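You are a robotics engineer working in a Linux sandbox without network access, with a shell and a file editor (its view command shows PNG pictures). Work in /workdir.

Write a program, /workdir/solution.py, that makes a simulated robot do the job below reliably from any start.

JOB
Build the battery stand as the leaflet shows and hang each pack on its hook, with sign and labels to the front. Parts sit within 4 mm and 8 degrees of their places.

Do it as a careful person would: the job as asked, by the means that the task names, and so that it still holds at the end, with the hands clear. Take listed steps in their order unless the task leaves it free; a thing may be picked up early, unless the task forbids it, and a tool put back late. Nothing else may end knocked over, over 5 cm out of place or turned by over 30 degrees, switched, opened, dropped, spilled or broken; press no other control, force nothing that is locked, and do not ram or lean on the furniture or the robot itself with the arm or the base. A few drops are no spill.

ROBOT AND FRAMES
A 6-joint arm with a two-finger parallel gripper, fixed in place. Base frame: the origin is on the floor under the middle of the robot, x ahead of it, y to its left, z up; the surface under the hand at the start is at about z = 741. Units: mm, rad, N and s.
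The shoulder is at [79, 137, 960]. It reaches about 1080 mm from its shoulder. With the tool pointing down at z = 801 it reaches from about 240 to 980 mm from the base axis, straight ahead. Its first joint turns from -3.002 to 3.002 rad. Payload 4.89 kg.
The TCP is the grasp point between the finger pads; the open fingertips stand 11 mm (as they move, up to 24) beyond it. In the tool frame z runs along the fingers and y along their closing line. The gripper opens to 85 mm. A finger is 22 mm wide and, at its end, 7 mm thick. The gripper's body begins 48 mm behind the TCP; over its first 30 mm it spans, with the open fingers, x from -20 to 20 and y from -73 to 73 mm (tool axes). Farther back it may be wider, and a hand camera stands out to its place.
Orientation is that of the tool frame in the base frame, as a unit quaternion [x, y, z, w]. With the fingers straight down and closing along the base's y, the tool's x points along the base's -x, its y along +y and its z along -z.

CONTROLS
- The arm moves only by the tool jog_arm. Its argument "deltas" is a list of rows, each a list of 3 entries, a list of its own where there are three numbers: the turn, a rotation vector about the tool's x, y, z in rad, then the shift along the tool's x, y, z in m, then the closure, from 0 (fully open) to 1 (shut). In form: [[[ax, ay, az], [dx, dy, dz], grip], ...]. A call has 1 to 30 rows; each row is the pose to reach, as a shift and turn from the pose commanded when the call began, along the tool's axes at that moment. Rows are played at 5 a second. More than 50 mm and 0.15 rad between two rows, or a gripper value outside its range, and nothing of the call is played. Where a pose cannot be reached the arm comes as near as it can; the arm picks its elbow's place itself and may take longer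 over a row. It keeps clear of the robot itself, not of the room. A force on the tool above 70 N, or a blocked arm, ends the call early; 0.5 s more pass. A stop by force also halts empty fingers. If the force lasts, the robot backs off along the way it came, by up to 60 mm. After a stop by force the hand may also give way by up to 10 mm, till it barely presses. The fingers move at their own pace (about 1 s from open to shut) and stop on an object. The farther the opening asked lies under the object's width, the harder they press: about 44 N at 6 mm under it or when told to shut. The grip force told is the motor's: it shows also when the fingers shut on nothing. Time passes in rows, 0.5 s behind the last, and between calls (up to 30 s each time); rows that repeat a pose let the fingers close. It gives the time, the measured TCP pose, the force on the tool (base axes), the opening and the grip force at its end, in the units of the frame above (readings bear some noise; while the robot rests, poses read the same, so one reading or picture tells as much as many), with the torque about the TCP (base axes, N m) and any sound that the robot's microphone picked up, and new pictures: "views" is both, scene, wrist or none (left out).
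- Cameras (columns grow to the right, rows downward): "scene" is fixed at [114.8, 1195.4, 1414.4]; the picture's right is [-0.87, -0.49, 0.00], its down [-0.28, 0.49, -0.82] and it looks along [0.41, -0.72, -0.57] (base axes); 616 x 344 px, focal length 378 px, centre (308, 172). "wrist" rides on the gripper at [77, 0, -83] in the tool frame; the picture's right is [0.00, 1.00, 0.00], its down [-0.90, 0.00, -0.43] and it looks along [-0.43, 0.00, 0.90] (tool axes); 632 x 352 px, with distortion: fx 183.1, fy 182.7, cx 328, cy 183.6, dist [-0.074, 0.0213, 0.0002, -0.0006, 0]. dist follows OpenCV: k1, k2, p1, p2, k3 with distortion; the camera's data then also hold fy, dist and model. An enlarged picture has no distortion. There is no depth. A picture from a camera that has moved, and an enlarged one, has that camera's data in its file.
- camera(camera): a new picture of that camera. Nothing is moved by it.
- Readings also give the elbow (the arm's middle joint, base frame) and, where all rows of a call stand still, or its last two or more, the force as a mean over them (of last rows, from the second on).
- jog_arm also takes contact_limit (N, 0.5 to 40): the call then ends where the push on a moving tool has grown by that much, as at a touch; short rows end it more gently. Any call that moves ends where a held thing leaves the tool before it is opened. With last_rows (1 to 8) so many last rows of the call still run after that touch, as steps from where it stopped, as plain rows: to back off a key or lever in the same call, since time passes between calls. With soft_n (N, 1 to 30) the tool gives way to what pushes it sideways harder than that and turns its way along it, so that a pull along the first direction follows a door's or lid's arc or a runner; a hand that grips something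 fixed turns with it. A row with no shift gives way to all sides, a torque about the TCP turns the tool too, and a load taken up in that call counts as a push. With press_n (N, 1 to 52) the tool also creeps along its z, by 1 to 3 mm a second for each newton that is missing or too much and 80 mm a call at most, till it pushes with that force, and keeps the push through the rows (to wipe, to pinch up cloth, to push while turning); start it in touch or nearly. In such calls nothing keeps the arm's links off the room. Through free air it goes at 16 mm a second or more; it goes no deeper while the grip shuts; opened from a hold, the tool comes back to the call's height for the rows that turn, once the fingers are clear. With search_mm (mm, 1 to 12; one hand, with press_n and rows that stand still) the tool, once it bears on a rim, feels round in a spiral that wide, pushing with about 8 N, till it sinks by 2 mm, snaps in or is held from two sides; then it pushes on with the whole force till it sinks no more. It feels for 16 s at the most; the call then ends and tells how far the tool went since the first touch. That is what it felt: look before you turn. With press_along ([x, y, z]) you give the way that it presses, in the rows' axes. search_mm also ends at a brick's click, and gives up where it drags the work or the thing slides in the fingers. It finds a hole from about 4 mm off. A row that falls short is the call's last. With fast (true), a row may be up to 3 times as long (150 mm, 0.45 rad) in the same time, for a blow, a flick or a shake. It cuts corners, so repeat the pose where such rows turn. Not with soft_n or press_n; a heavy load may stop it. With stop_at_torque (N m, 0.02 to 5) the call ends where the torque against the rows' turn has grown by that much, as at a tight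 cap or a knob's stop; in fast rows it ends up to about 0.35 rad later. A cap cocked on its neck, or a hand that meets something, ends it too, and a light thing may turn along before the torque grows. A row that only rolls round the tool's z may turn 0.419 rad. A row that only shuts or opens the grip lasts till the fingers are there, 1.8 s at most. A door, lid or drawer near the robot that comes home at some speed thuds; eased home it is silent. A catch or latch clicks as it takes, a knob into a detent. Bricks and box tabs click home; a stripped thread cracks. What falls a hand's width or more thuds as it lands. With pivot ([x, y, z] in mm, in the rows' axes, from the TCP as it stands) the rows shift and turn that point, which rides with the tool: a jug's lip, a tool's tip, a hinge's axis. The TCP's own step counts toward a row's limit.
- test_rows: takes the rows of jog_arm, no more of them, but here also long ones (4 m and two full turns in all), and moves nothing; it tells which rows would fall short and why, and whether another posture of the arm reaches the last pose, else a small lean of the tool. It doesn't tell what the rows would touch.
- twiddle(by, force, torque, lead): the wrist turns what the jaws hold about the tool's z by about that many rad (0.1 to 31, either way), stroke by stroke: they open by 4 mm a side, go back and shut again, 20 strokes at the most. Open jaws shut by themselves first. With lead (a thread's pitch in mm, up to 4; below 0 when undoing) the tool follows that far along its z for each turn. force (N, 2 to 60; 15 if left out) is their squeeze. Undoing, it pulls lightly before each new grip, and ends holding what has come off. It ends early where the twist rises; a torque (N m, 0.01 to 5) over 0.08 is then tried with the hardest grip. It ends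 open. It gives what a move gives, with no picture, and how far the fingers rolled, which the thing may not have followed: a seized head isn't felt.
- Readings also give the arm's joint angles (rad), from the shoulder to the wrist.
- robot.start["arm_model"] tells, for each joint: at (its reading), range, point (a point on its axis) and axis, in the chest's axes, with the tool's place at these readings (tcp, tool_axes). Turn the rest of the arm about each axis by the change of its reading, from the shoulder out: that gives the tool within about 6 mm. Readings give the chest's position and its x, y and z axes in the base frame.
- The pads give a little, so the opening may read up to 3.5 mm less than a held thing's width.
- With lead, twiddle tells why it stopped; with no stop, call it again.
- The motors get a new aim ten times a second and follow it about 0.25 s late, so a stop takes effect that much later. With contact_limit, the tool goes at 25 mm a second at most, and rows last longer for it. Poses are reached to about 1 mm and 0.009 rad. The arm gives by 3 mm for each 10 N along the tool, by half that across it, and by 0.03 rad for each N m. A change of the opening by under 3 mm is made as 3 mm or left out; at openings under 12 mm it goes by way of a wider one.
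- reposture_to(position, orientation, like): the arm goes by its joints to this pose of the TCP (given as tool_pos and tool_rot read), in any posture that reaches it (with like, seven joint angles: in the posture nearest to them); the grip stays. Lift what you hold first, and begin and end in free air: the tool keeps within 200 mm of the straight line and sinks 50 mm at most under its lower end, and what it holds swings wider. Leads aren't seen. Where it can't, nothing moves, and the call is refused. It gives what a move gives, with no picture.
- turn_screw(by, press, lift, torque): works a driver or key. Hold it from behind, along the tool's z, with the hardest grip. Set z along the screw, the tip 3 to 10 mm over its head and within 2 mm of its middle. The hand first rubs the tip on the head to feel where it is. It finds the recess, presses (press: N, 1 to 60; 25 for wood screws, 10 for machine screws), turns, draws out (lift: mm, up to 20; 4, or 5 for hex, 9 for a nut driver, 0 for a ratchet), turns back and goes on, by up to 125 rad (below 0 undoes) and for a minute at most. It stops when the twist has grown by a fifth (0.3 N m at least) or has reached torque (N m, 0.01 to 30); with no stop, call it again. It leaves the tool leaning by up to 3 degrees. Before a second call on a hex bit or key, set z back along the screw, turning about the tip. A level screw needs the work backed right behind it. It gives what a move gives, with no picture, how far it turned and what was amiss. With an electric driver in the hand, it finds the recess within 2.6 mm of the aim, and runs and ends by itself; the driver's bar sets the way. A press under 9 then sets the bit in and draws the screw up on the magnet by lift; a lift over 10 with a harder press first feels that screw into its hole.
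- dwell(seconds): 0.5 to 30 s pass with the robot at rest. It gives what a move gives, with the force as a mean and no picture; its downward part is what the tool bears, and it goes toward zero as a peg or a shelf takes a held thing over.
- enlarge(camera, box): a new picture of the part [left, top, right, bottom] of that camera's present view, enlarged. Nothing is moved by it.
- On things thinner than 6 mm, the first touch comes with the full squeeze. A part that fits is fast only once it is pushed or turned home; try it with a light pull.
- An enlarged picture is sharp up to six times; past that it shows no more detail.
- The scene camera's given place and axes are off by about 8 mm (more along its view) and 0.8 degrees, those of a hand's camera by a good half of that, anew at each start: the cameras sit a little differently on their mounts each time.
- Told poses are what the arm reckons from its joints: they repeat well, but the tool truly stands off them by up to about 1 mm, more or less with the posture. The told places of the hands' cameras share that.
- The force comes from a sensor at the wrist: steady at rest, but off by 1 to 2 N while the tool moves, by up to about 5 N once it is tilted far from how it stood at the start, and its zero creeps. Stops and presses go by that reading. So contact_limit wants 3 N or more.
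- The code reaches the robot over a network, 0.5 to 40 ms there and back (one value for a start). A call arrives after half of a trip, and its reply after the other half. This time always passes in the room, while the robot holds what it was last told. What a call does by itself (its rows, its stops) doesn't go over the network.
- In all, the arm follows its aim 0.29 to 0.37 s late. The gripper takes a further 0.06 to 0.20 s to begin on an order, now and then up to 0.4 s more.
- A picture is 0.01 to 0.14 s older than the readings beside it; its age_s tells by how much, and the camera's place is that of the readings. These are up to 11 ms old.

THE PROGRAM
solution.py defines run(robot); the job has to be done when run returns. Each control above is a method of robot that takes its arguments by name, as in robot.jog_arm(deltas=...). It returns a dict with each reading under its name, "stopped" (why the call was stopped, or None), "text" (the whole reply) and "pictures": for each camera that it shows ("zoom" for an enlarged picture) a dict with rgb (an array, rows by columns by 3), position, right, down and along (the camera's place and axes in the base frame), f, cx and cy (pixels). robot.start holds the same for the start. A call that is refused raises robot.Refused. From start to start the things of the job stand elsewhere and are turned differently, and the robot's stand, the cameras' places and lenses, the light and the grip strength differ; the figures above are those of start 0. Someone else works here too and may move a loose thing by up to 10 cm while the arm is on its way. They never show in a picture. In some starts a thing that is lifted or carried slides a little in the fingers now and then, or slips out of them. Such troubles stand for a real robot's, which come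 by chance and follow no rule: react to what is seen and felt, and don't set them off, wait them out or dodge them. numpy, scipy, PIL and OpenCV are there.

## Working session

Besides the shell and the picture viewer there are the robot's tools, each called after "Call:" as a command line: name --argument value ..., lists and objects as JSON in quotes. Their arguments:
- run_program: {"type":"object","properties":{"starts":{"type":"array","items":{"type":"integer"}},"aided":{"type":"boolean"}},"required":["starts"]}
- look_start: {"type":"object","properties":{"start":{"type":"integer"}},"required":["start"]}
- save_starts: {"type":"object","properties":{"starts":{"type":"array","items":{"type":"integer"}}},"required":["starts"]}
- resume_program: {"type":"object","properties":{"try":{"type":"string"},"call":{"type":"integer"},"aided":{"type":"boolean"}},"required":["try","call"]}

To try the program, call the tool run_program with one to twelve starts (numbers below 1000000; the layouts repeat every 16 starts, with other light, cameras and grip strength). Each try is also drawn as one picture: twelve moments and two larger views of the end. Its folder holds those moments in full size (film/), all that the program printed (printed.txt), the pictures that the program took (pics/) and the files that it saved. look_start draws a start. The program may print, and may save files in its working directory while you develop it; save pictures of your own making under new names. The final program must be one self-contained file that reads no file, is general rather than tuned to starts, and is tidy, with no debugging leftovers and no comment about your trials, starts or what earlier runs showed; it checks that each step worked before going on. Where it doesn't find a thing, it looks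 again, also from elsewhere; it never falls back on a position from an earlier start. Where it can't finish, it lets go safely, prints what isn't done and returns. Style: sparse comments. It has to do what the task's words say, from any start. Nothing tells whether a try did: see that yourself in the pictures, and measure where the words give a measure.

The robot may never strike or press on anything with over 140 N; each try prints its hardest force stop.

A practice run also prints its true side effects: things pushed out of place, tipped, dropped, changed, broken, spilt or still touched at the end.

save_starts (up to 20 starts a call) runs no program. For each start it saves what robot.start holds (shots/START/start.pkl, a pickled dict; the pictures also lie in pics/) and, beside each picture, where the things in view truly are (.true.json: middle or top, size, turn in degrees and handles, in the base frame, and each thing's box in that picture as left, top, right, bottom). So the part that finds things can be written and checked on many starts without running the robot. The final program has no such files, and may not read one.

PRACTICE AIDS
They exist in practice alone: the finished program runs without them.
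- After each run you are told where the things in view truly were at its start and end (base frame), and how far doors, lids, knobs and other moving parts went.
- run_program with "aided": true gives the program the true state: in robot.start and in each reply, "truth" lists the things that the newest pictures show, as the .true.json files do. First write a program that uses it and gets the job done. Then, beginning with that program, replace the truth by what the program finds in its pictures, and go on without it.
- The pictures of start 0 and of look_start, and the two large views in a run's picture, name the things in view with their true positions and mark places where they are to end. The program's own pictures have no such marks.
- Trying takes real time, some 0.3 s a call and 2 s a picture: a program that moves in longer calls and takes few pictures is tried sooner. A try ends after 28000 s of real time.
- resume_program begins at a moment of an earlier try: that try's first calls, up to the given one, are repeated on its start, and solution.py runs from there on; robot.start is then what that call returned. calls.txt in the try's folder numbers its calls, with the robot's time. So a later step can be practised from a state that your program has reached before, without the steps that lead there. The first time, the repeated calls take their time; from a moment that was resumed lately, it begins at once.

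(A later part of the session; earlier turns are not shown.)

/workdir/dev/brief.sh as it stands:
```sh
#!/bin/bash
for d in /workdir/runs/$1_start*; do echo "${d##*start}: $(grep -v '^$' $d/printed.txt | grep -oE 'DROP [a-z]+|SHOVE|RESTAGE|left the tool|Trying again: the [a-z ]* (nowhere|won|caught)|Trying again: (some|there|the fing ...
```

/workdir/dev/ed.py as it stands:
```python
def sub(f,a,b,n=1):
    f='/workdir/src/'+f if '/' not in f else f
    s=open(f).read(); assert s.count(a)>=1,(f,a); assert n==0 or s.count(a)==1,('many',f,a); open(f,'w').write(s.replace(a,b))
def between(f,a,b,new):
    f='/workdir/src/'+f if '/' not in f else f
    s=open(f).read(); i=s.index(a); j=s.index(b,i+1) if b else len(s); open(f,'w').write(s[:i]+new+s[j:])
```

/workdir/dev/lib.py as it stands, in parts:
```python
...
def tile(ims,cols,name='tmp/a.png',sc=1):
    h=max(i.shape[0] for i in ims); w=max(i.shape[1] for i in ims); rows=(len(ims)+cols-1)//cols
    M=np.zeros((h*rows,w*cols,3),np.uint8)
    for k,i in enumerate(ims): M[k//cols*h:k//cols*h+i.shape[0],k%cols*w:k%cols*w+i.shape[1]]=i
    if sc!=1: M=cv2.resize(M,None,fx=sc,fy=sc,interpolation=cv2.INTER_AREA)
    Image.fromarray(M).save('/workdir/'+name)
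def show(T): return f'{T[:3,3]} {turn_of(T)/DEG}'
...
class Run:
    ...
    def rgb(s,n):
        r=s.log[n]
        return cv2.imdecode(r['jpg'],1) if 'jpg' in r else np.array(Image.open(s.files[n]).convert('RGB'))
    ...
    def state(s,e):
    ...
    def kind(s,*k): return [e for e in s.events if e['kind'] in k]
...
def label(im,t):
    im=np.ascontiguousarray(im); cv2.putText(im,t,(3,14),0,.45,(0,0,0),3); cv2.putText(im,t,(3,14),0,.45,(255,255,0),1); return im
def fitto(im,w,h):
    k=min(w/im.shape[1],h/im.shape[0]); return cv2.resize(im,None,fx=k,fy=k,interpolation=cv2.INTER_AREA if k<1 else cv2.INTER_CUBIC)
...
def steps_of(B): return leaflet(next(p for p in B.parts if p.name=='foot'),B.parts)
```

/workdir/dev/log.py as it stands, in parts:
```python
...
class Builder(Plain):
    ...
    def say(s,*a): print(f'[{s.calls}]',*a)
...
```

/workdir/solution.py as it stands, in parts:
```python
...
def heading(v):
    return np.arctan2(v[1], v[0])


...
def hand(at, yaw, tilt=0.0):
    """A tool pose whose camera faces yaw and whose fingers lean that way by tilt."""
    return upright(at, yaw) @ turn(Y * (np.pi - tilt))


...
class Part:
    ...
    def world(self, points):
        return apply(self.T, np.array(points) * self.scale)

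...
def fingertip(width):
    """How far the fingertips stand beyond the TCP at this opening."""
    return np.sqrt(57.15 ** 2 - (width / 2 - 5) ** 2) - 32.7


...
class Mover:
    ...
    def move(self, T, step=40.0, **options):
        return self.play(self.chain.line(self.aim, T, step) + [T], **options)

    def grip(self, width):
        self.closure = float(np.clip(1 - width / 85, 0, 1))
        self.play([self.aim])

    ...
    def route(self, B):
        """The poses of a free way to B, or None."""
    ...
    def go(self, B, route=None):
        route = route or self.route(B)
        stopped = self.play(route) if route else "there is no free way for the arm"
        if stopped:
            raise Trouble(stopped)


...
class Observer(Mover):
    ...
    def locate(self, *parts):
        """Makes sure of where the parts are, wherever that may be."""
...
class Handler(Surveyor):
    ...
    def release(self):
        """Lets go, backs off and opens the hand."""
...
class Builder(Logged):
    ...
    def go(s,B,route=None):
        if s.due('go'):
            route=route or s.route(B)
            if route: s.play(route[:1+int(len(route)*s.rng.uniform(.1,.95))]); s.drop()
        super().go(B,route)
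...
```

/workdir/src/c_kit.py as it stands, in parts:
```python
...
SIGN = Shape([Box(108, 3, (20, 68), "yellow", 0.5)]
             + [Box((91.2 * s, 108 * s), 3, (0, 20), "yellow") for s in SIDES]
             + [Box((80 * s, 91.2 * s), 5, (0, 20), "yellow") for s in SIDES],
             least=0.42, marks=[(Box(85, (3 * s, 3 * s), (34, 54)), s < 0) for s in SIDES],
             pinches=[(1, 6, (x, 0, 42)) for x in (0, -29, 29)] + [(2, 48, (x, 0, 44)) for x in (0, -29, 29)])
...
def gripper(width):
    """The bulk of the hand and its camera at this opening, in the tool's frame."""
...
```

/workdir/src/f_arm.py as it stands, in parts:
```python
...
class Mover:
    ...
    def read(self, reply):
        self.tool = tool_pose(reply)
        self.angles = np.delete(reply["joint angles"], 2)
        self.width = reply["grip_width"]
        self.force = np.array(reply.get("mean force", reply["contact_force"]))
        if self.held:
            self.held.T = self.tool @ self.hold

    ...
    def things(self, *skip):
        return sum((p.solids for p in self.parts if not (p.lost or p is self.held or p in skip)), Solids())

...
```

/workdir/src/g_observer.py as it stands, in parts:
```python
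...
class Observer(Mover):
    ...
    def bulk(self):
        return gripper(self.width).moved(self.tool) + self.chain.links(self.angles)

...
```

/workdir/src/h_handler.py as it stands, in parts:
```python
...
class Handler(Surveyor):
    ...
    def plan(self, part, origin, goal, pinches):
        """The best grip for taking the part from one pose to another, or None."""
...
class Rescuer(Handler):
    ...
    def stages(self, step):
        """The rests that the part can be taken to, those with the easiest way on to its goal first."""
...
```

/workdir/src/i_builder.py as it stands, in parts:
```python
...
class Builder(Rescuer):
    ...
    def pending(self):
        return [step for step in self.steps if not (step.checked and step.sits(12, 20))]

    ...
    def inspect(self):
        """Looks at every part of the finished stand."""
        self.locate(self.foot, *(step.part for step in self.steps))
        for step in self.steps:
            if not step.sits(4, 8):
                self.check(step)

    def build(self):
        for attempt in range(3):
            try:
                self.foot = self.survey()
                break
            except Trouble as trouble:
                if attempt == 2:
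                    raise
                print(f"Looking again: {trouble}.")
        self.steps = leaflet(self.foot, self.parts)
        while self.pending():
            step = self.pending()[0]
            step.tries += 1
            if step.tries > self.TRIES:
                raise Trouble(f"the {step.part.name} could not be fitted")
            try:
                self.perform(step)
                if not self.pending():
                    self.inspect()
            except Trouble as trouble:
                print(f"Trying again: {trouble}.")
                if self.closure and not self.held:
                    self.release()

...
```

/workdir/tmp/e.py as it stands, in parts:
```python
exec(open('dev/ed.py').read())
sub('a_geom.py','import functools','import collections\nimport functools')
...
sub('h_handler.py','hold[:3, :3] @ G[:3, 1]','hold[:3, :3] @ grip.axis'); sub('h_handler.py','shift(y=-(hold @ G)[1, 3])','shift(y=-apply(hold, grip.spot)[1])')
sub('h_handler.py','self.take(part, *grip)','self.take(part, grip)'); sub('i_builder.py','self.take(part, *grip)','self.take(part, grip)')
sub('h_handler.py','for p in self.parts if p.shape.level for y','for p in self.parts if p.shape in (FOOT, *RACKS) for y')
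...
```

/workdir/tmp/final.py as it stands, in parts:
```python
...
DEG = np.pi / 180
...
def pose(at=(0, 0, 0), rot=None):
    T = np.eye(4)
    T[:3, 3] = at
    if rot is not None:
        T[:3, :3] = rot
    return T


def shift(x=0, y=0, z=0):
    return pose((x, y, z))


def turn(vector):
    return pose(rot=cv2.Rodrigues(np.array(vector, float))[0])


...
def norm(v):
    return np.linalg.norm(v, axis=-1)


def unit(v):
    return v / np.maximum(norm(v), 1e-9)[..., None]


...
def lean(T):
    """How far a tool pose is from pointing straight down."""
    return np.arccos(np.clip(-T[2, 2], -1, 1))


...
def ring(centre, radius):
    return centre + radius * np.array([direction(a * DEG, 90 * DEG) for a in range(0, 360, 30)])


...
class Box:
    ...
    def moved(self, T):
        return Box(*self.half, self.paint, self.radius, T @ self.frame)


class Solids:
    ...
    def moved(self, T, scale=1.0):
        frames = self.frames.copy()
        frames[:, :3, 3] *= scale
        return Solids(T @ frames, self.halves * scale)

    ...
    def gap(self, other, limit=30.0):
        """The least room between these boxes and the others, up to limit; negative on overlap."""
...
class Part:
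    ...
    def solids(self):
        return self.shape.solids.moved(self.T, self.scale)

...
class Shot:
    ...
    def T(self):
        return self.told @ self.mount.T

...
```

```bash
cd /workdir && dev/brief.sh 054; grep -v '^$' runs/054_start419/printed.txt | cut -c1-170 | sed -n '120,330p'
```

```text
408:  left the tool;5x JAM; Trying again: the post won;4x JAM; DROP hook; RESTAGE; JAM; left the tool; RESTAGE; left the tool; DROP green; DROP blue; RESTAGE; left the tool; RESTAGE; left the tool;2x RESTAGE; sign  3.1 3 worst  1.9 6
415:  DROP hook; Trying again: there is no free way for the arm; DROP orange;2x RESTAGE;2x left the tool; RESTAGE; DROP sign; RESTAGE; sign  3.7 3 worst  3.1 5
416:  DROP orange; DROP blue; DROP sign; RESTAGE; sign  1.3 2 worst  2.0 3
417: 2x DROP post; RESTAGE; DROP green; sign  2.3 2 worst  1.9 4
418:  DROP cross; RESTAGE; DROP hook; Trying again: there is no free way for the arm; DROP green; sign  2.1 2 worst  2.5 2
419:  JAM; DROP hook; RESTAGE; left the tool; DROP blue;3x MISSED; left the tool; RESTAGE; left the tool; RESTAGE; left the tool; DROP sign; RESTAGE; Trying again: the fingers missed the sign; left the tool;2x RESTAGE; SHOVE; RESTAGE; SHOVE; RESTAGE; SHOVE; RESTAGE; SHOVE; RESTAGE; SHOVE; RESTAGE; SHOVE; RESTAGE; SHOVE; RESTAGE; Trying again: the fingers missed the green pack; RESTAGE; SHOVE; RESTAGE; SHOVE; RESTAGE; SHOVE; RESTAGE; SHOVE; RESTAGE; SHOVE; Stopped; sign  2.8 2 worst  12.0 2
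[435] EXAMINE hook [519.9  47.4 740.1] 0.43 [491.   50.3 738.2][ 86.  -56.9  84.5] ERR [-0.3 -0.5  0.7] yaw -34.8 tilt 90.5/90
[435] take hook [16.1 -0.  42.6][170.4   0.  -57.9] lean 53 open 26
[439] confirm hook 0.57 [-0.1  0.2  0.1][ 0.3 -0.2  0.2] ERR [-0.3 -0.3  0.7] yaw -52.7 tilt 90.7/90
[444]   closed 13.2
[444]   took 13.2 38.0 [ 1.4 -2.6  0.1]
[449] confirm cross bar 0.76 [0.  0.1 0.2][-0.2 -0.1  0.1] ERR [-0.5 -0.4  0.3] yaw 0.4 tilt 0.2/0
[451] regauge hook [-0.  -0.5 -0.5][-0. -0.  0.] ERR [ 1.6 -0.2  1.1] yaw 0.2 tilt 0.2/3 w 13.2 37.6 0.7s
[454]   lower left 1.3 [ 0.  -0.6  1.4] [0.14, 0.0, 0.07] 
[465] measure cross bar 0.50 [-0.2  0.4 -0.3][ 0.1  0.  -0.2] ERR [-0.7 -0.1 -0. ] yaw 0.2 tilt 0.1/0 
[465] measure hook 0.52 [-1.   0.5 -0.5][ 1.7 -0.3 -0. ] ERR [-0.3 -0.6  0.5] yaw 0.3 tilt 1.7/2 
[465] check hook True [-0.8 -0.  -1. ]
[465] ===== orange pack 1 t 799.3
[471] measure hook 0.61 [ 0.1  0.1 -0.4][ 0.2 -0.3  0.1] ERR [-0.8 -0.1 -0. ] yaw 0.1 tilt 1.4/2 
[477] measure orange pack 0.66 [ 0.9 -0.9 -0.5][-0.2 -0.2  0.2] ERR [0.9 0.2 0.7] yaw 0.3 tilt 0.3/0 mark 0.79
[477] take orange pack [17.3  0.  89.9][  0. 180.   0.] lean 0 open 17
[481] confirm orange pack 0.79 [-0.1  0.   0.2][0.2 0.1 0. ] ERR [0.9 0.1 0.9] yaw 0.4 tilt 0.1/0
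[487]   closed 2.7
[487]   took 2.7 32.5 [ 0.1 -0.8  1.2]
[492] confirm hook 0.66 [ 0.2 -0.2  0.5][0.4 0.5 0.1] ERR [-0.5 -0.3  0.3] yaw 0.2 tilt 1.8/2
[495] confirm hook 0.55 [ 0.1 -0.3  0.3][-0.5  0.1  0.1] ERR [-0.3 -0.4  0.8] yaw 0.3 tilt 1.3/2
[497] regauge orange pack [-0.2 -0.1 -0.1][-0.  0.  0.] ERR [-0.2  0.4  0.5] yaw -0.0 tilt 0.1/0 w 2.7 32.3 0.5s
[522]   hang 0 0 True [ 0.1 -0.   0. ] [ 0.4  0.1 -0. ] [ 0.1  0.1 -0.2] [ 0.4 -0.1 -0.4] [ 0.1 -0.  -0.1] [-0.1  0.2 -0. ] [ 0.4  0.1 -0.2] [0.3 0.2 0.8] [ 0.3 -0.1  2.3
[534] measure hook 0.55 [-0.3  0.8 -0.6][ 1.7 -0.4  0.1] ERR [-0.7 -0.1 -0.6] yaw 0.3 tilt 3.0/4 
[534] measure orange pack 0.69 [-0.5  2.9 -0.7][ 1.7 -0.1 -0.2] ERR [ 0.1  0.1 -0.3] yaw 0.1 tilt 1.7/2 mark 0.67
[534] check orange pack True [-0.2  1.   0.8]
[534] ===== green pack 1 t 904.2
[540] measure hook 0.58 [-0.   0.6 -0.1][1.7 0.  0.3] ERR [ 0.1 -0.4  0.5] yaw 0.5 tilt 1.3/2 
[547] measure green pack 0.72 [ 0.9 -0.9 -0.2][-0.1 -0.2  0.4] ERR [ 0.1 -0.1  1. ] yaw -0.5 tilt 0.3/0 mark 0.76
[547] take green pack [-17.3  -0.   89.9][180.   0.  -0.] lean 0 open 17
[551] confirm green pack 0.71 [-0.1  0.  -0.2][-0.1  0.   0.2] ERR [0.  0.1 0.8] yaw -0.3 tilt 0.3/0
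[556]   closed 2.7
[556]   took 2.7 32.0 [-0.2 -0.6  0.7]
[561] confirm hook 0.50 [-0.4 -0.1 -0.1][-0.2  0.8  0.4] ERR [ 0.  -0.5  0.5] yaw 0.9 tilt 1.3/2
[564] confirm hook 0.56 [-0.2 -0.5  0.6][-0.1 -0.8 -0.1] ERR [-0.4 -0.9  1.2] yaw 0.8 tilt 1.0/2
[566] regauge green pack [-0.2 -0.4  0.3][-0.  0. -0.] ERR [ 0.2 -0.1  0.3] yaw -0.1 tilt 0.1/0 w 2.7 33.4 0.7s
[587]   hang 0 0 True [ 0. -0.  0.] [ 0.5  0.1 -0.2] [ 0.1 -0.  -0.2] [ 0.3 -0.  -0.1] [-0.1  0.6  0.1] [-0.4  0.6  0.2] [-0.3  0.1  0.1] [-0.2  0.2  1.4]
[598] measure hook 0.55 [ 0.4 -0.6 -0.6][ 2.8 -0.  -0.4] ERR [-0.4  0.7  0.3] yaw 0.4 tilt 3.8/4 
[598] measure green pack 0.85 [ 0.1  0.7 -1.1][ 1.4 -0.1  0.1] ERR [-0.2 -0.5  0.8] yaw -0.1 tilt 1.4/2 mark 0.80
[598] check green pack True [-0.2  0.3  1. ]
[598] ===== blue pack 1 t 1000.4
[604] measure hook 0.58 [ 0.1 -1.  -0.4][ 1.9  0.1 -0.1] ERR [0.3 0.2 0.1] yaw 0.2 tilt 3.6/4 
[610] measure blue pack 0.77 [ 0.7 -1.2 -0.4][ 0.  -0.1  0.1] ERR [0.1 0.  0.9] yaw 0.2 tilt 0.1/0 mark 0.81
[610] take blue pack [-17.3   0.   91.4][-180.    0.    0.] lean 0 open 17
[614] confirm blue pack 0.77 [-0.   0.   0.1][0.1 0.  0.1] ERR [ 0.1 -0.   1. ] yaw 0.3 tilt 0.2/0
[619]   closed 2.7
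[619]   took 2.7 32.6 [-0.8 -0.7  0.5]
[624] confirm hook 0.52 [-0.3  0.1  0.3][ 0.1 -0.   0.2] ERR [0.1 0.3 0.3] yaw 0.4 tilt 3.8/4
[627] confirm hook 0.54 [-0.2 -0.4  0.9][ 0.3  0.1 -0.2] ERR [-0.2 -0.2  1. ] yaw 0.2 tilt 4.1/4
[629] regauge blue pack [-0.2 -0.2  0.2][ 0.   0.1 -0. ] ERR [-0.3  0.1  1.1] yaw 0.2 tilt 0.3/0 w 2.7 33.1 0.6s
[630] DROP blue pack [ 54.  -42.3 118.7]
Trying again: the blue pack slipped out of the fingers.
[635] ===== blue pack 2 t 1054.8
[641] measure hook 0.57 [ 0.8  0.4 -1. ][-0.3 -0.   0. ] ERR [0.6 0.3 0.2] yaw 0.2 tilt 3.8/4 
[641] FIND blue pack [563.5 289.1 849.3]
[651] EXAMINE blue pack [532.3 265.5 843.6] 0.32 [637.3 203.3 765.6][-38.8 -84.3 -37.8] ERR [ 0.2 -0.  -0.5] yaw -40.1 tilt 90.6/90
[670] EXAMINE blue pack [608.2 238.7 768.3] 0.76 [579.6 270.  764.8][ 97.8 -44.5  98.6] ERR [ 0.1 -0.3  0.6] yaw 0.6 tilt 89.6/90
[670] take blue pack [ 26.4  -0.  105.2][178.5   0.  -23.5] lean 75 open 17
[675] confirm blue pack 0.82 [-0.6  0.4 -0. ][ 0.  -0.2 -0. ] ERR [-0.6  0.2  0.6] yaw -9.8 tilt 89.8/90
[680]   closed 2.7
[680]   took 2.7 32.9 [ 1.9 -4.  -0.6]
[684] confirm hook 0.57 [-0.6 -0.7  0.6][-0.2  0.4  0.2] ERR [ 0.1 -0.3  0.8] yaw 0.4 tilt 3.6/4
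[687] confirm hook 0.52 [-0.2 -0.1  0.2][0.1 0.  0.4] ERR [ 0.1 -0.4  1. ] yaw 0.8 tilt 3.8/4
[689] regauge blue pack [-9.4 -0.2  3.2][-0.   5.7  0. ] ERR [4.6 0.  3.1] yaw -0.5 tilt 5.9/1 BIG w 2.7 32.8 0.6s
[699]   hang 0 0 MISSED [-0. -0. -0.] [ 0.3 -0.4 -0. ]
[701] regauge blue pack [ 0.  -0.5  0. ][-0.1 -0.   0. ] ERR [4.3 1.5 4. ] yaw -3.7 tilt 5.8/2 BIG w 2.7 33.1 0.5s
[711]   hang 0 1 MISSED [-0. -0.  0.] [ 0.4  0.  -0.3]
[713] regauge blue pack [ 0.2 -0.1 -0.2][-0.  -0.1 -0. ] ERR [4.3 2.5 3.3] yaw -4.5 tilt 5.7/2 BIG w 2.7 33.2 0.5s
[724]   hang 0 -1 MISSED [ 0.  0. -0.] [-0.2 -0.1 -0.3]
[726] regauge blue pack [-0.1  0.3  0.1][ 0.1  0.  -0. ] ERR [4.9 2.2 3.7] yaw -4.5 tilt 5.5/1 BIG w 2.7 32.9 0.5s
[733] STOPPED stopped in row 7: the held thing left the tool; the commanded pose is now the measured one [-0.3 -0.5 -0.3]
Trying again: the blue pack slipped out of the fingers.
[735] ===== blue pack 3 t 1222.5
[741] measure hook 0.54 [ 0.1 -0.1 -0.2][-1.3 -0.4 -2.2] ERR [-0.7 -0.3  0.3] yaw 0.6 tilt 2.5/3 
[741] FIND blue pack [542.7 278.  846.6]
[751] EXAMINE blue pack [533.9 264.9 844.9] 0.74 [552.8 264.6 742.4][  0.3   0.  -84.7] ERR [0.6 0.6 0.6] yaw 0.3 tilt 0.2/0
[751] RESTAGE blue pack [-0.  0.  1.] [-31.4 -55.2  54.2]
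[751] take blue pack [-26.2  -0.   92.6][-176.5    0.   -35.1] lean 22 open 17
[755] confirm blue pack 0.86 [ 0.3  0.  -0.2][ 0.  -0.8 -0.1] ERR [0.2 0.6 0.4] yaw 0.2 tilt 0.7/0
[760]   closed 2.7
[760]   took 2.7 32.7 [-0.9 -0.4 -0.2]
[763] regauge blue pack [-0.2  0.1 -0. ][-0.  0.  0.] ERR [0.1 0.4 0.7] yaw 0.4 tilt 0.8/0 w 2.7 32.6 0.4s
[767] regauge blue pack [-0.  -0.1 -0.2][ 0.  0. -0.] ERR [ 0.7 -0.1  0.7] yaw 0.3 tilt 0.2/1 w 2.7 32.8 0.4s
[771]   lower left 0.1 [ 0.2 -0.7  0.5] [0.04, -0.07, 0.04] 
[774]   LEFT [0. 0. 1.] [-473.3 -203.3   42.7]
[774] ===== blue pack 4 t 1312.2
[780] measure hook 0.56 [ 0.4  0.1 -0.6][-0.1  0.1  0. ] ERR [-0.3 -0.2 -0.2] yaw -0.3 tilt 2.4/3 
[787] measure blue pack 0.67 [-0.7 -0.4  0.2][-0.4  0.3  0.1] ERR [-0.3 -0.2  0.3] yaw 0.4 tilt 0.3/0 mark 0.84
[787] take blue pack [-17.3  -0.   91.4][180.   0.  -0.] lean 0 open 17
[791] confirm blue pack 0.88 [ 0.1  0.2 -0.4][ 0.4 -0.  -0.2] ERR [-0.2 -0.3 -0.1] yaw 0.2 tilt 0.1/0
[796]   closed 2.7
[796]   took 2.7 33.0 [-0.7 -0.3 -0.1]
[799] STOPPED stopped in row 8: the held thing left the tool; the commanded pose is now the measured one [-0.2 -1.  -0.4]
Trying again: the blue pack slipped out of the fingers.
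[801] ===== blue pack 5 t 1360.8
[808] measure hook 0.53 [-0.2  0.1  0.6][ 0.  -0.2 -0.1] ERR [-0.6 -0.1  0.3] yaw -0.4 tilt 2.4/3 
[808] FIND blue pack [246.1 475.2 858.6]
[829] EXAMINE blue pack [161.  467.4 738.6] 0.93 [203.3 480.2 739.1][ 76.4 -57.2 -56.6] ERR [0.4 0.8 0.1] yaw -0.3 tilt 90.3/90
[829] RESTAGE blue pack [ 0.  1. -0.] [-447.7 -201.2    6.5]
[829] take blue pack [-0.  14.8 59.4][ 95.8 -95.8  47.3] lean 38 open 60
[833] confirm blue pack 0.84 [ 0.  -0.1 -0. ][-0.  -0.2 -0.2] ERR [0.3 0.8 0.1] yaw -0.6 tilt 90.2/90
[839]   closed 45.9
[839]   took 45.9 37.3 [ 1.4 -0.7  2.6]
[842] regauge blue pack [-0.3 -0.2 -0. ][ 0.  -0.1 -0. ] ERR [ 0.1  1.  -0.7] yaw 0.5 tilt 90.2/90 w 45.9 37.6 0.5s
[847] regauge blue pack [ 0.3 -1.6 -2.1][-1.2  0.   0. ] ERR [-0.4  1.  -0.7] yaw 0.4 tilt 1.3/1 w 45.9 36.9 0.6s
[849]   lower left -0.9 [ 3.2 -1.6 -0.7] [0.32, 0.13, 0.39] 
[852]   LEFT [-0. -0.  1.] [ 283.6 -222.9   41.7]
[852] ===== blue pack 6 t 1495.8
[858] measure hook 0.56 [ 0.2 -0.  -0.6][-0.2 -0.  -0. ] ERR [-0.4 -0.1 -0.2] yaw -0.5 tilt 2.2/3 
[864] measure blue pack 0.82 [ 0.3 -0.7  0.5][-0.2 -0.1 -0.1] ERR [-0.   0.4 -0.4] yaw 0.4 tilt 0.3/0 mark 0.82
[864] take blue pack [-17.3  -0.   91.4][-180.   -0.    0.] lean 0 open 17
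[868] confirm blue pack 0.86 [0.1 0.  0.9][ 0.4 -0.1 -0.2] ERR [0.  0.2 0.4] yaw 0.2 tilt 0.1/0
[873]   closed 2.7
[873]   took 2.7 32.8 [-0.4 -0.9 -0.2]
[874] STOPPED stopped in row 7: the held thing left the tool; the commanded pose is now the measured one [ 0.  -0.6 -1.6]
Trying again: the blue pack slipped out of the fingers.
[876] ===== blue pack 7 t 1534.1
[883] measure hook 0.57 [-0.   0.   0.1][-0.   0.1 -0.1] ERR [-0.4 -0.  -0. ] yaw -0.5 tilt 2.2/3 
[883] FIND blue pack [646.9 -78.9 809.6]
[903] EXAMINE blue pack [ 689.3 -123.7  753.5] 0.78 [658.5 -91.9 753.4][ 99.7 -42.8 100.1] ERR [ 0.5 -0.  -0.2] yaw 12.5 tilt 89.8/90
[903] EXAMINE blue pack [646.9 -79.1 775.4] 0.78 [658.5 -91.9 753.4][ 99.7 -42.8 100.1] ERR [ 0.5 -0.  -0.2] yaw 12.5 tilt 89.8/90
[903] take blue pack [39.1  0.  92.9][166.3  -0.  -68.9] lean 45 open 17
[907] confirm blue pack 0.78 [ 0.1 -0.4  0. ][-0.3 -0.1 -0.1] ERR [ 0.6 -0.3 -0.1] yaw -0.6 tilt 89.9/90
[913]   closed 2.7
[913]   took 2.7 32.5 [ 1.2 -1.8 -1. ]
[918] confirm hook 0.61 [-0.3 -0.2  0.1][-0.   0.4  0.3] ERR [-0.4 -0.2  0.1] yaw -0.2 tilt 2.2/3
[921] confirm hook 0.51 [0.  0.1 0.7][ 0.5 -0.1  0. ] ERR [-0.4 -0.2  0.5] yaw -0.2 tilt 2.7/3
[923] regauge blue pack [-0.1 -0.   0.5][0.  0.1 0. ] ERR [-0.3 -0.1  0.5] yaw 0.0 tilt 0.5/1 w 2.7 32.8 0.5s
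[944]   hang 0 0 True [-0.5  0.3 -0.3] [-1.1 -0.  -0. ] [-0.5 -0.2  0.2] [-0.3 -0.1  0.3] [-0.6  0.2  0. ] [-0.5  0.2  0. ] [-0.5  0.2  0. ] [-0.3 -0.3  0.2] [-0.1 -0.4  
[955] measure hook 0.54 [ 0.   0.3 -0.5][ 1.3 -0.3  1.5] ERR [-0.5  0.5  0.4] yaw 0.3 tilt 4.0/5 
[955] measure blue pack 0.76 [ 0.2  1.2 -0.4][ 1.  -0.  -0.4] ERR [-0.2 -0.1  0.7] yaw 0.4 tilt 1.0/1 mark 0.76
[955] check blue pack True [-0.7  0.2  0.8]
[955] ===== sign 1 t 1678.1
[963] measure post 0.73 [-0.1 -0.  -0.5][0.7 0.1 0.1] ERR [-0.9 -0.1 -0. ] yaw 0.1 tilt 0.8/1 
[963] measure post 0.67 [ 0.   0.1 -0.1][ 0.6 -0.1 -0.1] ERR [ 0.  -0.6  0.3] yaw 0.3 tilt 0.7/1 
[970] measure sign 0.67 [-0.6  0.5 -0. ][-0.1 -0.   0. ] ERR [ 0.3  0.6 -0. ] yaw -0.1 tilt 0.1/0 mark 0.88
[970] take sign [ 0.  -0.  54.7][180.   0.  -0.] lean 0 open 20
[974] confirm sign 0.87 [ 0.  0. -0.][ 0.  -0.1 -0. ] ERR [ 0.3  0.6 -0.1] yaw -0.1 tilt 0.1/0
[979]   closed 5.7
[979]   took 5.7 35.9 [ 0.2 -0.7 -0.7]
[984] confirm post 0.47 [ 0.   0.1 -0. ][ 0.1 -0.  -0.2] ERR [ 0.  -0.5  0.2] yaw 0.1 tilt 0.8/1
[986] regauge sign [ 0.1 -0.3  0. ][-0.1 -0.  -0. ] ERR [-0.2 -0.5  0.6] yaw -0.3 tilt 0.2/0 w 5.7 35.8 1.3s
[987] DROP sign [  5.8  36.4 242.2]
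Trying again: the sign slipped out of the fingers.
[992] SOUND heard thud
[993] ===== sign 2 t 1742.0
[1001] measure post 0.74 [-0.1  0.2  0.4][ 0.2  0.1 -0.1] ERR [-0.9 -0.2  0.4] yaw 0.0 tilt 0.9/1 
[1001] measure post 0.69 [-0.3 -0.3  0.1][0.1 0.1 0.3] ERR [-0.1 -1.   0.3] yaw 0.4 tilt 0.9/1 
[1001] FIND sign [533.1 202.  972.8]
[1020] EXAMINE sign [496.9 172.6 741.5] 0.75 [520.1 194.5 750.4][ -49.4 -113.8   87.7] ERR [-0.1 -1.  -0.2] yaw 0.2 tilt 104.8/105
[1020] EXAMINE sign [544.6 203.8 927.6] 0.75 [520.1 194.5 750.4][ -49.4 -113.8   87.7] ERR [-0.1 -1.  -0.2] yaw 0.2 tilt 104.8/105
[1020] RESTAGE sign [-0.  -1.  -0.3] [  -2.8 -158.5    9.6]
[1020] take sign [ -0.  -21.7  42.2][-90.  -0.   0.] lean 15 open 60
[1025] confirm sign 0.79 [-0.1  0.2  0.1][ 0.1 -0.  -0.1] ERR [-0.3 -0.8 -0.1] yaw 0.2 tilt 104.7/105
[1030]   closed 0.0
Trying again: the fingers missed the sign.
[1031] STOPPED stopped in row 4: the held thing left the tool; the commanded pose is now the measured one [ 0.7 -1.5 -1.5]
[1032] ===== sign 3 t 1845.6
[1040] measure post 0.74 [ 0.4  0.2 -0.1][-0.2 -0.1  0.2] ERR [-0.7  0.2  0.3] yaw 0.2 tilt 0.8/1 
[1040] measure post 0.66 [-0.1  0.4  0.1][-0.2  0.  -0.1] ERR [-0.2 -0.3  0.4] yaw 0.3 tilt 0.7/1 
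[1040] FIND sign [497.1 172.8 741.9]
[1049] EXAMINE sign [497.1 172.8 741.9] 0.76 [528.3 196.6 750.9][ -53.  -111.8   84.8] ERR [-0.2 -0.2  0.2] yaw 0.3 tilt 105.6/105
[1049] RESTAGE sign [ 0.  -1.  -0.3] [  -0.8 -150.9    9.7]
[1049] take sign [-16.9 -22.   42.2][-86.5  29.4 -29.4] lean 40 open 60
[1053] confirm sign 0.75 [-0.1  0.2 -0.2][ 0.2 -0.   0.2] ERR [-0.4 -0.   0. ] yaw 0.2 tilt 105.5/105
[1058]   closed 45.9
[1058]   took 45.9 36.7 [ 1.4 -2.5 -1.4]
[1061] regauge sign [-0.1  0.1 -0.3][-0.   0.1 -0. ] ERR [-0.3 -0.7 -0.4] yaw 0.3 tilt 105.5/105 w 45.9 36.9 1.2s
[1066] regauge sign [ 0.  -0.   0.2][ 0.  0. -0.] ERR [-0.7 -0.5 -0.5] yaw 0.5 tilt 89.8/90 w 45.9 36.5 1.1s
[1069]   lower left 0.3 [ 0.2 -1.8 -0.8] [0.16, -0.09, 0.13] 
[1072]   LEFT [ 0. -1.  0.] [   6.2 -109.2  181.3]
[1072] ===== sign 4 t 1941.8
[1080] measure post 0.68 [1.8 0.3 0. ][ 0.3 -0.8  1. ] ERR [-0.1  0.1  0.3] yaw 1.2 tilt 1.3/1 
[1080] measure post 0.75 [ 0.2 -0.   0.4][ 0.3 -0.  -0. ] ERR [-0.  -0.7  0.9] yaw 0.3 tilt 0.9/1 
[1086] measure sign 0.69 [ 0.7 -0.6  1. ][-1.2  0.   0.1] ERR [ 0.1 -0.6  0.4] yaw 0.4 tilt 91.1/91 mark 0.88
[1086] take sign [-30.2  -4.3  58.6][-166.7   -1.2  -10.9] lean 78 open 20
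[1090] confirm sign 0.84 [0.  0.2 0.1][ 0.1 -0.   0.1] ERR [ 0.  -0.3  0.5] yaw 0.4 tilt 91.1/91
[1095]   closed 5.9
[1095]   took 5.9 36.3 [-1.5 -3.2  3. ]
[1100] confirm post 0.59 [ 0.  -0.1 -0.5][-0.1 -0.  -0.1] ERR [-0.  -0.7  0.4] yaw 0.2 tilt 0.8/1
[1102] regauge sign [ 0.1 -0.3 -0.1][-0.1 -0.2 -0. ] ERR [ 0.3 -0.7  1.4] yaw 0.3 tilt 0.5/1 w 5.7 36.2 1.3s
[1108]   lower left 1.3 [-0.1 -0.5 -0.3] [0.02, -0.03, -0.02] 
[1108] STRAIGHTEN [array([ -1.7,  -2.7, 144.9]), array([ -0.2,  -2.1, 145. ])] sign [-0.8 -2.3  1.5]
[1110] STRAIGHTENED [0.9 3.4 0.1] [-0.9 -0.  -1.6]
[1123] measure post 0.83 [-1.8 -0.8 -0.3][-1.   0.7 -0.7] ERR [ 0.   0.1 -0.1] yaw 0.5 tilt 0.1/0 
[1123] measure post 0.77 [-0.  -0.5 -0.2][-0.8  0.  -0. ] ERR [-0.   0.1  0.1] yaw 0.2 tilt 0.1/0 
[1123] measure sign 0.67 [-0.1  2.5 -0.2][ 2.   0.  -0.1] ERR [-0.1  0.5 -0.6] yaw 0.3 tilt 2.0/2 mark 0.90
[1123] check sign True [-0.3 -0.6  0.1]
[1123] ===== inspect
[1151] measure foot 0.82 [-0.1 -0.  -0.1][0. 0. 0.] ERR [-0.5  0.3  0.5] yaw 0.3 tilt 0.0/0 
[1151] measure post 0.77 [ 0.  -0.7  0.1][-0.2 -0.  -0.1] ERR [-0.  -0.4  0.1] yaw 0.4 tilt 0.1/0 
[1151] measure post 0.76 [-0.2 -0.4 -0.1][-0.1  0.1 -0. ] ERR [-0.1 -0.2  0. ] yaw 0.2 tilt 0.1/0 
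[1151] measure cross bar 0.50 [-0.2 -0.1 -0.6][1.8 0.1 0.1] ERR [-0.3  0.2 -0.7] yaw 0.3 tilt 1.8/2 
[1151] measure hook 0.51 [-0.2 -0.9 -0.1][ 0.4 -0.2 -0. ] ERR [-0.4 -0.2  0.1] yaw 0.3 tilt 3.4/4 
[1151] measure hook 0.47 [-0.4  0.5 -0.4][-0.2  0.1 -0.1] ERR [-0.7 -0.1  0.1] yaw 0.3 tilt 3.6/4 
[1151] measure hook 0.51 [-0.   0.9 -0.7][-0.4  0.3  0.2] ERR [-0.3  0.1 -0. ] yaw 0.5 tilt 3.6/4 
[1151] measure orange pack 0.70 [-0.2 -1.5 -0.3][-0.3  0.1  0.2] ERR [-0.1  0.3 -0.6] yaw 0.3 tilt 1.3/1 mark 0.71
[1151] measure green pack 0.18 MISSING ERR [  0.7 -17.   -1. ] yaw 20.8 tilt 1.2/2 BIG mark -0.14
[1151] measure blue pack 0.79 [ 0.   1.2 -0.4][ 0.2  0.2 -0.1] ERR [ 0.1 -0.4 -0.7] yaw 0.4 tilt 1.2/1 mark 0.77
[1151] measure sign 0.69 [-0.1 -0.2  0.1][0.2 0.  0. ] ERR [-0.2  0.2 -0.5] yaw 0.3 tilt 2.1/2 mark 0.88
[1164] spot foot (array([565.3, 220.7, 844.8]), np.float64(0.96), 'ERR [-0.4 -0.  90.8] yaw 0.3 tilt 0.0/0 BIG', '0.60')
[1164] TRACK foot [0. 0. 0.][0. 0. 0.] ERR [-0.5  0.3  0.5] yaw 0.3 tilt 0.0/0
[1170] measure green pack 0.17 MISSING ERR [  0.7 -17.   -1. ] yaw 20.8 tilt 1.2/2 BIG mark -0.14
[1170] FIND green pack [567.6 221.5 844.6]
[1179] EXAMINE green pack [567.5 221.8 843.6] 0.68 [553.2 211.1 802. ][  2.6   0.7 109.3] ERR [ 0.6 -0.   0.1] yaw 0.3 tilt 2.3/2
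[1187] measure hook 0.51 [0.  0.2 1. ][ 0.6 -0.3 -0.4] ERR [-1.  -0.1  0.8] yaw -0.1 tilt 4.2/4 
[1187] measure green pack 0.76 [-0.6 -0.5  0.3][-0.4  0.1 -0.1] ERR [ 0.  -0.2  0.4] yaw 0.2 tilt 1.9/2 mark 0.81
[1187] check green pack OFF [-0.9 16.9  2.2]
[1187] ===== green pack 2 t 2120.5
[1194] measure hook 0.52 [ 0.7 -0.2  0.2][-1.9 -0.6  1. ] ERR [0.  0.1 1.9] yaw 0.8 tilt 2.4/4 
[1200] measure green pack 0.71 [-0.2  0.1 -0.3][-0.1 -0.1 -0.1] ERR [-0.2 -0.   0.1] yaw 0.1 tilt 1.9/2 mark 0.83
[1200] RESTAGE green pack [0. 0. 1.] [ 10.1 -90.9 113.7]
```

View /workdir/runs/054_start419/film.png

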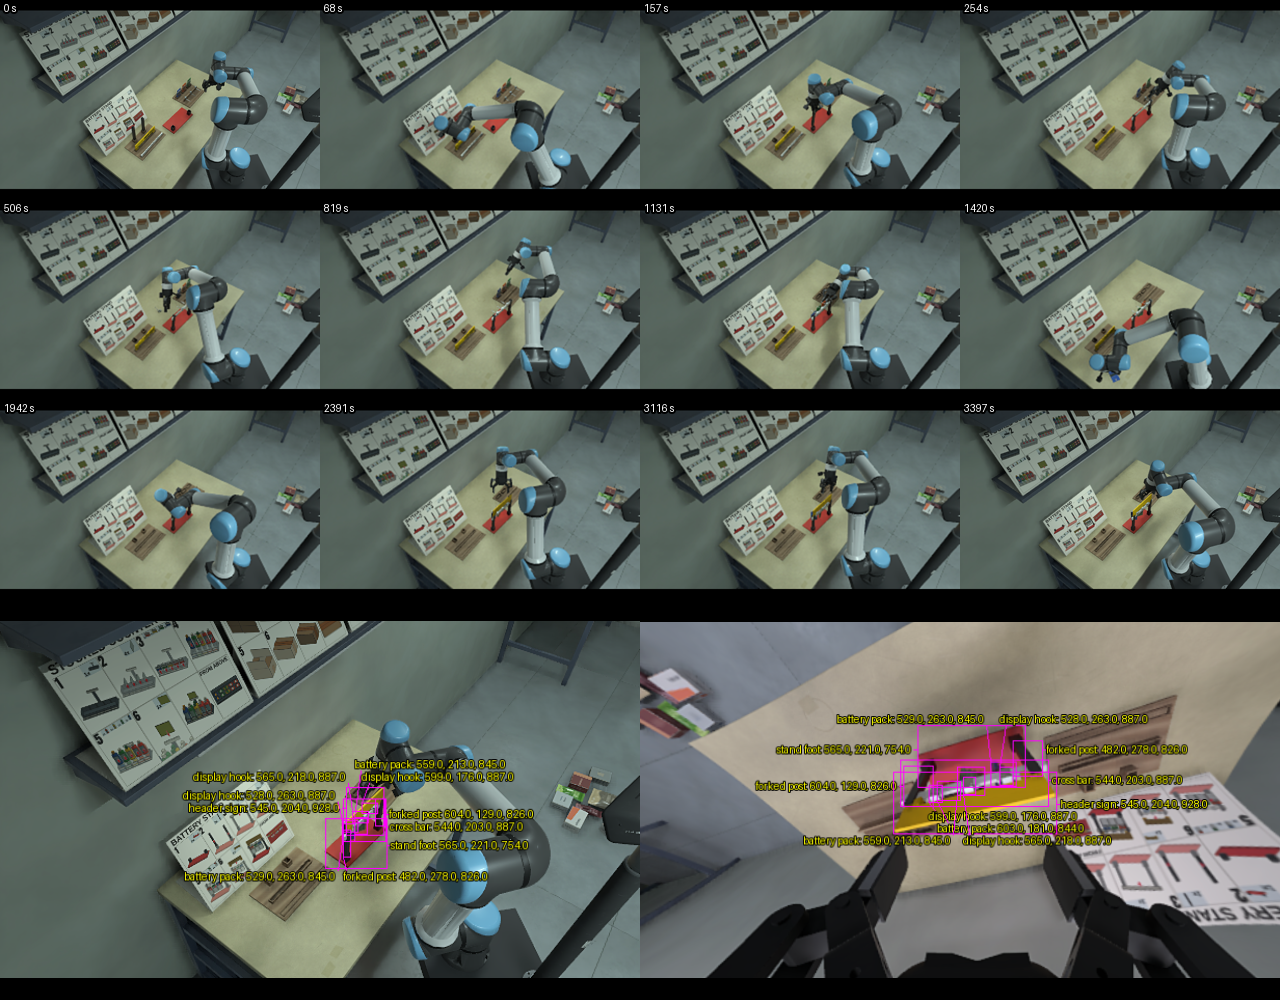

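```bash
cd /workdir && cat > dev/t_419.py <<'E'
exec(open('/workdir/dev/lib.py').read())
R=Run('054_start419')
print(R.log[0].keys())
last=None
for n,r in enumerate(R.log):
    ts=[t for t in r['truth'] if t['name']=='battery pack' and t['centre'][2]>835 and norm(np.array(t['centre'][:2])-[563,217])<22]
    if ts:
        c=(tuple(np.round(ts[0]['centre'])),round(ts[0]['yaw']))
        if last is None or norm(np.array(c[0])-last[0])>2 or abs(c[1]-last[1])>3: print(n,r.get('call'),c); last=c
E
python dev/t_419.py; sed -n '681,692p' runs/054_start419/calls.txt | cut -c1-200
```

```text
dict_keys(['camera', 'pic', 'most', 'cover', 'truth', 'tool', 'width', 'angles', 'call'])
158 593 ((np.float64(567.0), np.float64(222.0), np.float64(844.0)), 130)
199 762 ((np.float64(554.0), np.float64(211.0), np.float64(846.0)), 109)
330 1213 ((np.float64(564.0), np.float64(218.0), np.float64(845.0)), 148)
346 1283 ((np.float64(565.0), np.float64(218.0), np.float64(845.0)), 140)
362 1354 ((np.float64(564.0), np.float64(218.0), np.float64(845.0)), 82)
370 1389 ((np.float64(559.0), np.float64(215.0), np.float64(845.0)), 84)
387 1455 ((np.float64(573.0), np.float64(225.0), np.float64(844.0)), 121)
396 1496 ((np.float64(562.0), np.float64(215.0), np.float64(845.0)), 77)
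401 1521 ((np.float64(564.0), np.float64(216.0), np.float64(845.0)), 138)
409 1556 ((np.float64(556.0), np.float64(210.0), np.float64(846.0)), 153)
417 1592 ((np.float64(555.0), np.float64(210.0), np.float64(846.0)), 126)
425 1629 ((np.float64(559.0), np.float64(213.0), np.float64(845.0)), 105)
681 1143.3 s jog_arm
682 1143.5 s test_rows
683 1148.3 s jog_arm
684 1148.4 s enlarge
685 1148.5 s test_rows
686 1150.2 s jog_arm
687 1150.2 s enlarge
688 1150.3 s enlarge
689 1150.3 s enlarge
690 1152.6 s jog_arm
691 1154.7 s jog_arm
692 1155.8 s jog_arm
```

```bash
cd /workdir && cat > dev/t_419.py <<'E'
exec(open('/workdir/dev/lib.py').read())
R=Run('054_start419')
for n,r in enumerate(R.log):
    if 725<r['call']<770:
        ts=[t for t in r['truth'] if t['name']=='battery pack']
        print(n,r['call'],[(np.round(t['centre']).tolist(),round(t['yaw'])) for t in ts])
print([(e['kind'],e['call']) for e in R.events if 740<e['call']<770])
e=[e for e in R.kind('restage') if e['call']==751][0]
B=R.state(e); p=B.parts[e['index']]; st=[s for s in steps_of(B) if s.part is p][0]
for rest in B.stages(st):
    g=B.plan(p,p.T,rest,p.shape.pinches)
    if g: break
start=g.T@g.tool; print(show(start),lean(start)/DEG)
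B.held=p; things=B.things(B.table); bulk=gripper(2.7).moved(start)
for way in [Z, -start[:3, 2], *unit(ring(2 * Z, 1)), *unit(ring(Z, 2))]:
    steps=[pose(far*way) for far in range(10,51,10)]
    print(way,round(min(bulk.moved(D).gap(things) for D in steps),1),round(min(p.solids.moved(D).gap(things) for D in steps),1))
ims=[label(fitto(R.rgb(n),420,300),str(r['call'])) for n,r in enumerate(R.log) if 742<r['call']<764]
tile(ims,3)
E
python dev/t_419.py
```

```text
192 726 [([601.0, 178.0, 845.0], 129), ([566.0, 222.0, 845.0], 130), ([584.0, 295.0, 851.0], 134)]
193 738 [([602.0, 179.0, 844.0], 129), ([568.0, 223.0, 844.0], 130), ([552.0, 265.0, 786.0], -85)]
194 741 [([602.0, 179.0, 844.0], 129), ([568.0, 223.0, 844.0], 130), ([552.0, 265.0, 786.0], -85)]
195 744 [([602.0, 179.0, 844.0], 129), ([568.0, 223.0, 844.0], 130), ([552.0, 265.0, 786.0], -85)]
196 748 [([602.0, 179.0, 844.0], 129), ([568.0, 223.0, 844.0], 130), ([552.0, 265.0, 786.0], -85)]
197 751 [([602.0, 179.0, 844.0], 129), ([568.0, 223.0, 844.0], 130), ([552.0, 265.0, 786.0], -85)]
198 755 [([602.0, 179.0, 844.0], 129), ([568.0, 223.0, 844.0], 130), ([552.0, 265.0, 786.0], -85)]
199 762 [([602.0, 179.0, 844.0], 129), ([554.0, 211.0, 846.0], 109), ([551.0, 284.0, 832.0], -85)]
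200 763 [([602.0, 179.0, 844.0], 129), ([555.0, 211.0, 846.0], 109), ([551.0, 284.0, 832.0], -85)]
201 766 [([602.0, 179.0, 844.0], 129), ([555.0, 211.0, 846.0], 109), ([141.0, 484.0, 809.0], -47)]
202 767 [([602.0, 179.0, 844.0], 129), ([555.0, 211.0, 846.0], 109), ([141.0, 484.0, 809.0], -47)]
[('find', 741), ('examine', 741), ('restage', 751), ('confirm', 754), ('regauge', 761), ('regauge', 765)]
[550.12 290.43 835.12] [ 120.72 -110.08   23.96] 22.319923450493988
[0. 0. 1.] -3.3 -1.2
[-0.04  0.38  0.93] 3.4 2.7
[0.45 0.   0.89] -5.9 -2.5
[0.39 0.22 0.89] 0.4 -0.2
[0.22 0.39 0.89] 5.4 1.7
[0.   0.45 0.89] 4.1 3.5
[-0.22  0.39  0.89] 3.1 3.4
[-0.39  0.22  0.89] 1.6 1.9
[-0.45  0.    0.89] -3.6 0.2
[-0.39 -0.22  0.89] -7.9 -1.9
[-0.22 -0.39  0.89] -10.0 -7.3
[-0.   -0.45  0.89] -10.4 -15.0
[ 0.22 -0.39  0.89] -10.0 -14.7
[ 0.39 -0.22  0.89] -8.8 -5.9
[0.89 0.   0.45] 0.5 -1.4
[0.77 0.45 0.45] 7.2 2.7
[0.45 0.77 0.45] 9.7 4.7
[0.   0.89 0.45] 8.0 4.7
[-0.45  0.77  0.45] 4.9 4.7
[-0.77  0.45  0.45] 0.3 4.7
[-0.89  0.    0.45] -10.3 0.8
[-0.77 -0.45  0.45] -18.3 -1.6
[-0.45 -0.77  0.45] -22.0 -6.3
[-0.   -0.89  0.45] -17.6 -13.3
[ 0.45 -0.77  0.45] -14.9 -17.9
[ 0.77 -0.45  0.45] -10.9 -3.9
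```

View /workdir/tmp/a.png

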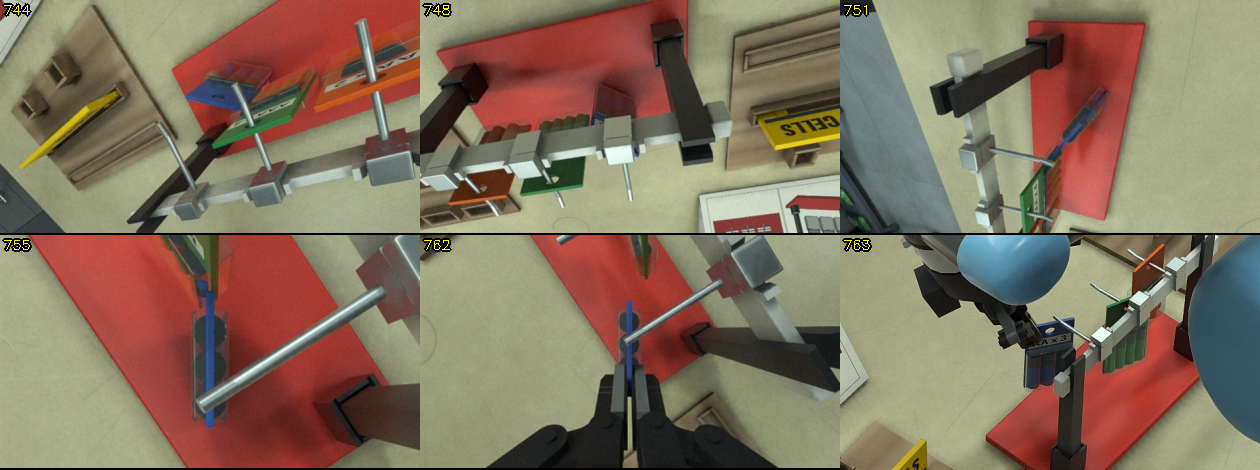

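```bash
cd /workdir && cat > dev/t_419.py <<'E'
exec(open('/workdir/dev/lib.py').read())
R=Run('054_start419')
e=[e for e in R.kind('restage') if e['call']==1200][0]
for withsign in (0,1):
  for dy,yaw in ((None,0),(6,0),(10,0),(10,15),(14,0),(14,20),(18,0),(22,0),(0,20),(0,40),(-15,0)):
    B=R.state(e); p=B.parts[e['index']]; st=[s for s in steps_of(B) if s.part is p][0]
    sign=[q for q in B.parts if q.shape is SIGN][0]; sign.lost=not withsign
    if dy is not None: p.T=st.place()@shift(y=dy)@turn(Z*yaw*DEG)
    g=B.plan(p,p.T,st.place(),st.pinches)
    print(withsign,dy,yaw,g and (show(g.tool),round(lean(g.T@g.tool)/DEG)),flush=True)
E
python dev/t_419.py
```

```text
0 None 0 None
0 6 0 ('[-17.28  -4.58  90.87] [-167.    0.    0.]', 13)
0 10 0 ('[-17.28  -7.28 102.56] [-167.    0.    0.]', 13)
0 10 15 None
0 14 0 None
0 14 20 None
0 18 0 None
0 22 0 None
0 0 20 ('[-17.28   0.   104.89] [-180.   -0.    0.]', 0)
0 0 40 None
0 -15 0 ('[-17.28  -0.    91.39] [180.   0.  -0.]', 0)
1 None 0 None
1 6 0 None
1 10 0 None
1 10 15 None
1 14 0 None
1 14 20 None
1 18 0 None
1 22 0 None
1 0 20 None
1 0 40 None
1 -15 0 None
```

```bash
cd /workdir && python - <<'E'
exec(open('dev/ed.py').read())
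sub('i_builder.py','''        """Looks at every part of the finished stand."""
        self.locate(self.foot, *(step.part for step in self.steps))
        for step in self.steps:
''','''        """Looks at every part that has been fitted."""
        done = [step for step in self.steps if step not in self.pending()]
        self.locate(self.foot, *(step.part for step in done))
        for step in done:
''')
sub('i_builder.py','''                if not self.pending():
                    self.inspect()
''','''                if not self.pending() or step.tries > 1 and step not in self.pending():
                    self.inspect()
''')
E
cat > dev/bump.py <<'E'


Logged=Builder
class Builder(Logged):
    bumped=False
    def check(s,step):
        super().check(step)
        if step.part.name=='blue pack' and step.checked and not s.bumped:
            s.bumped=True; rng=np.random.default_rng(int(s.robot.start['pictures']['scene']['rgb'].sum()))
            st=s.steps[6+rng.integers(2)]; x=rng.choice([-16,-9,9,16]); d=rng.uniform(10,24)
            s.grip(0)
            for tilt,roll in itertools.product((40,25,10),(0,180)):
                A=hand(st.part.world((x,-14,72)),heading(st.part.T[:3,1])+90*DEG*0,tilt*DEG)@turn(Z*(roll+90)*DEG)@shift(z=-fingertip(0))
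                A=pose(np.sign(x)*6*st.part.T[:3,0])@A
                if s.route(A@shift(z=-70)): break
            s.say('BUMP',st.part.name,x,d)
            s.go(A@shift(z=-70)); s.move(A,5,contact_limit=5); s.move(pose((8+d)*st.part.T[:3,1])@A,3,contact_limit=5); s.move(A,5); s.release()
            step.tries+=1
E
cat src/*.py dev/log.py dev/bump.py > solution.py; grep -n "def inspect" -A4 dev/log.py
```

```text
103:    def inspect(s):
104-        s.say('===== inspect'); super().inspect()
105-plain_run=run
106-def run(robot):
107-    try: plain_run(robot)
```

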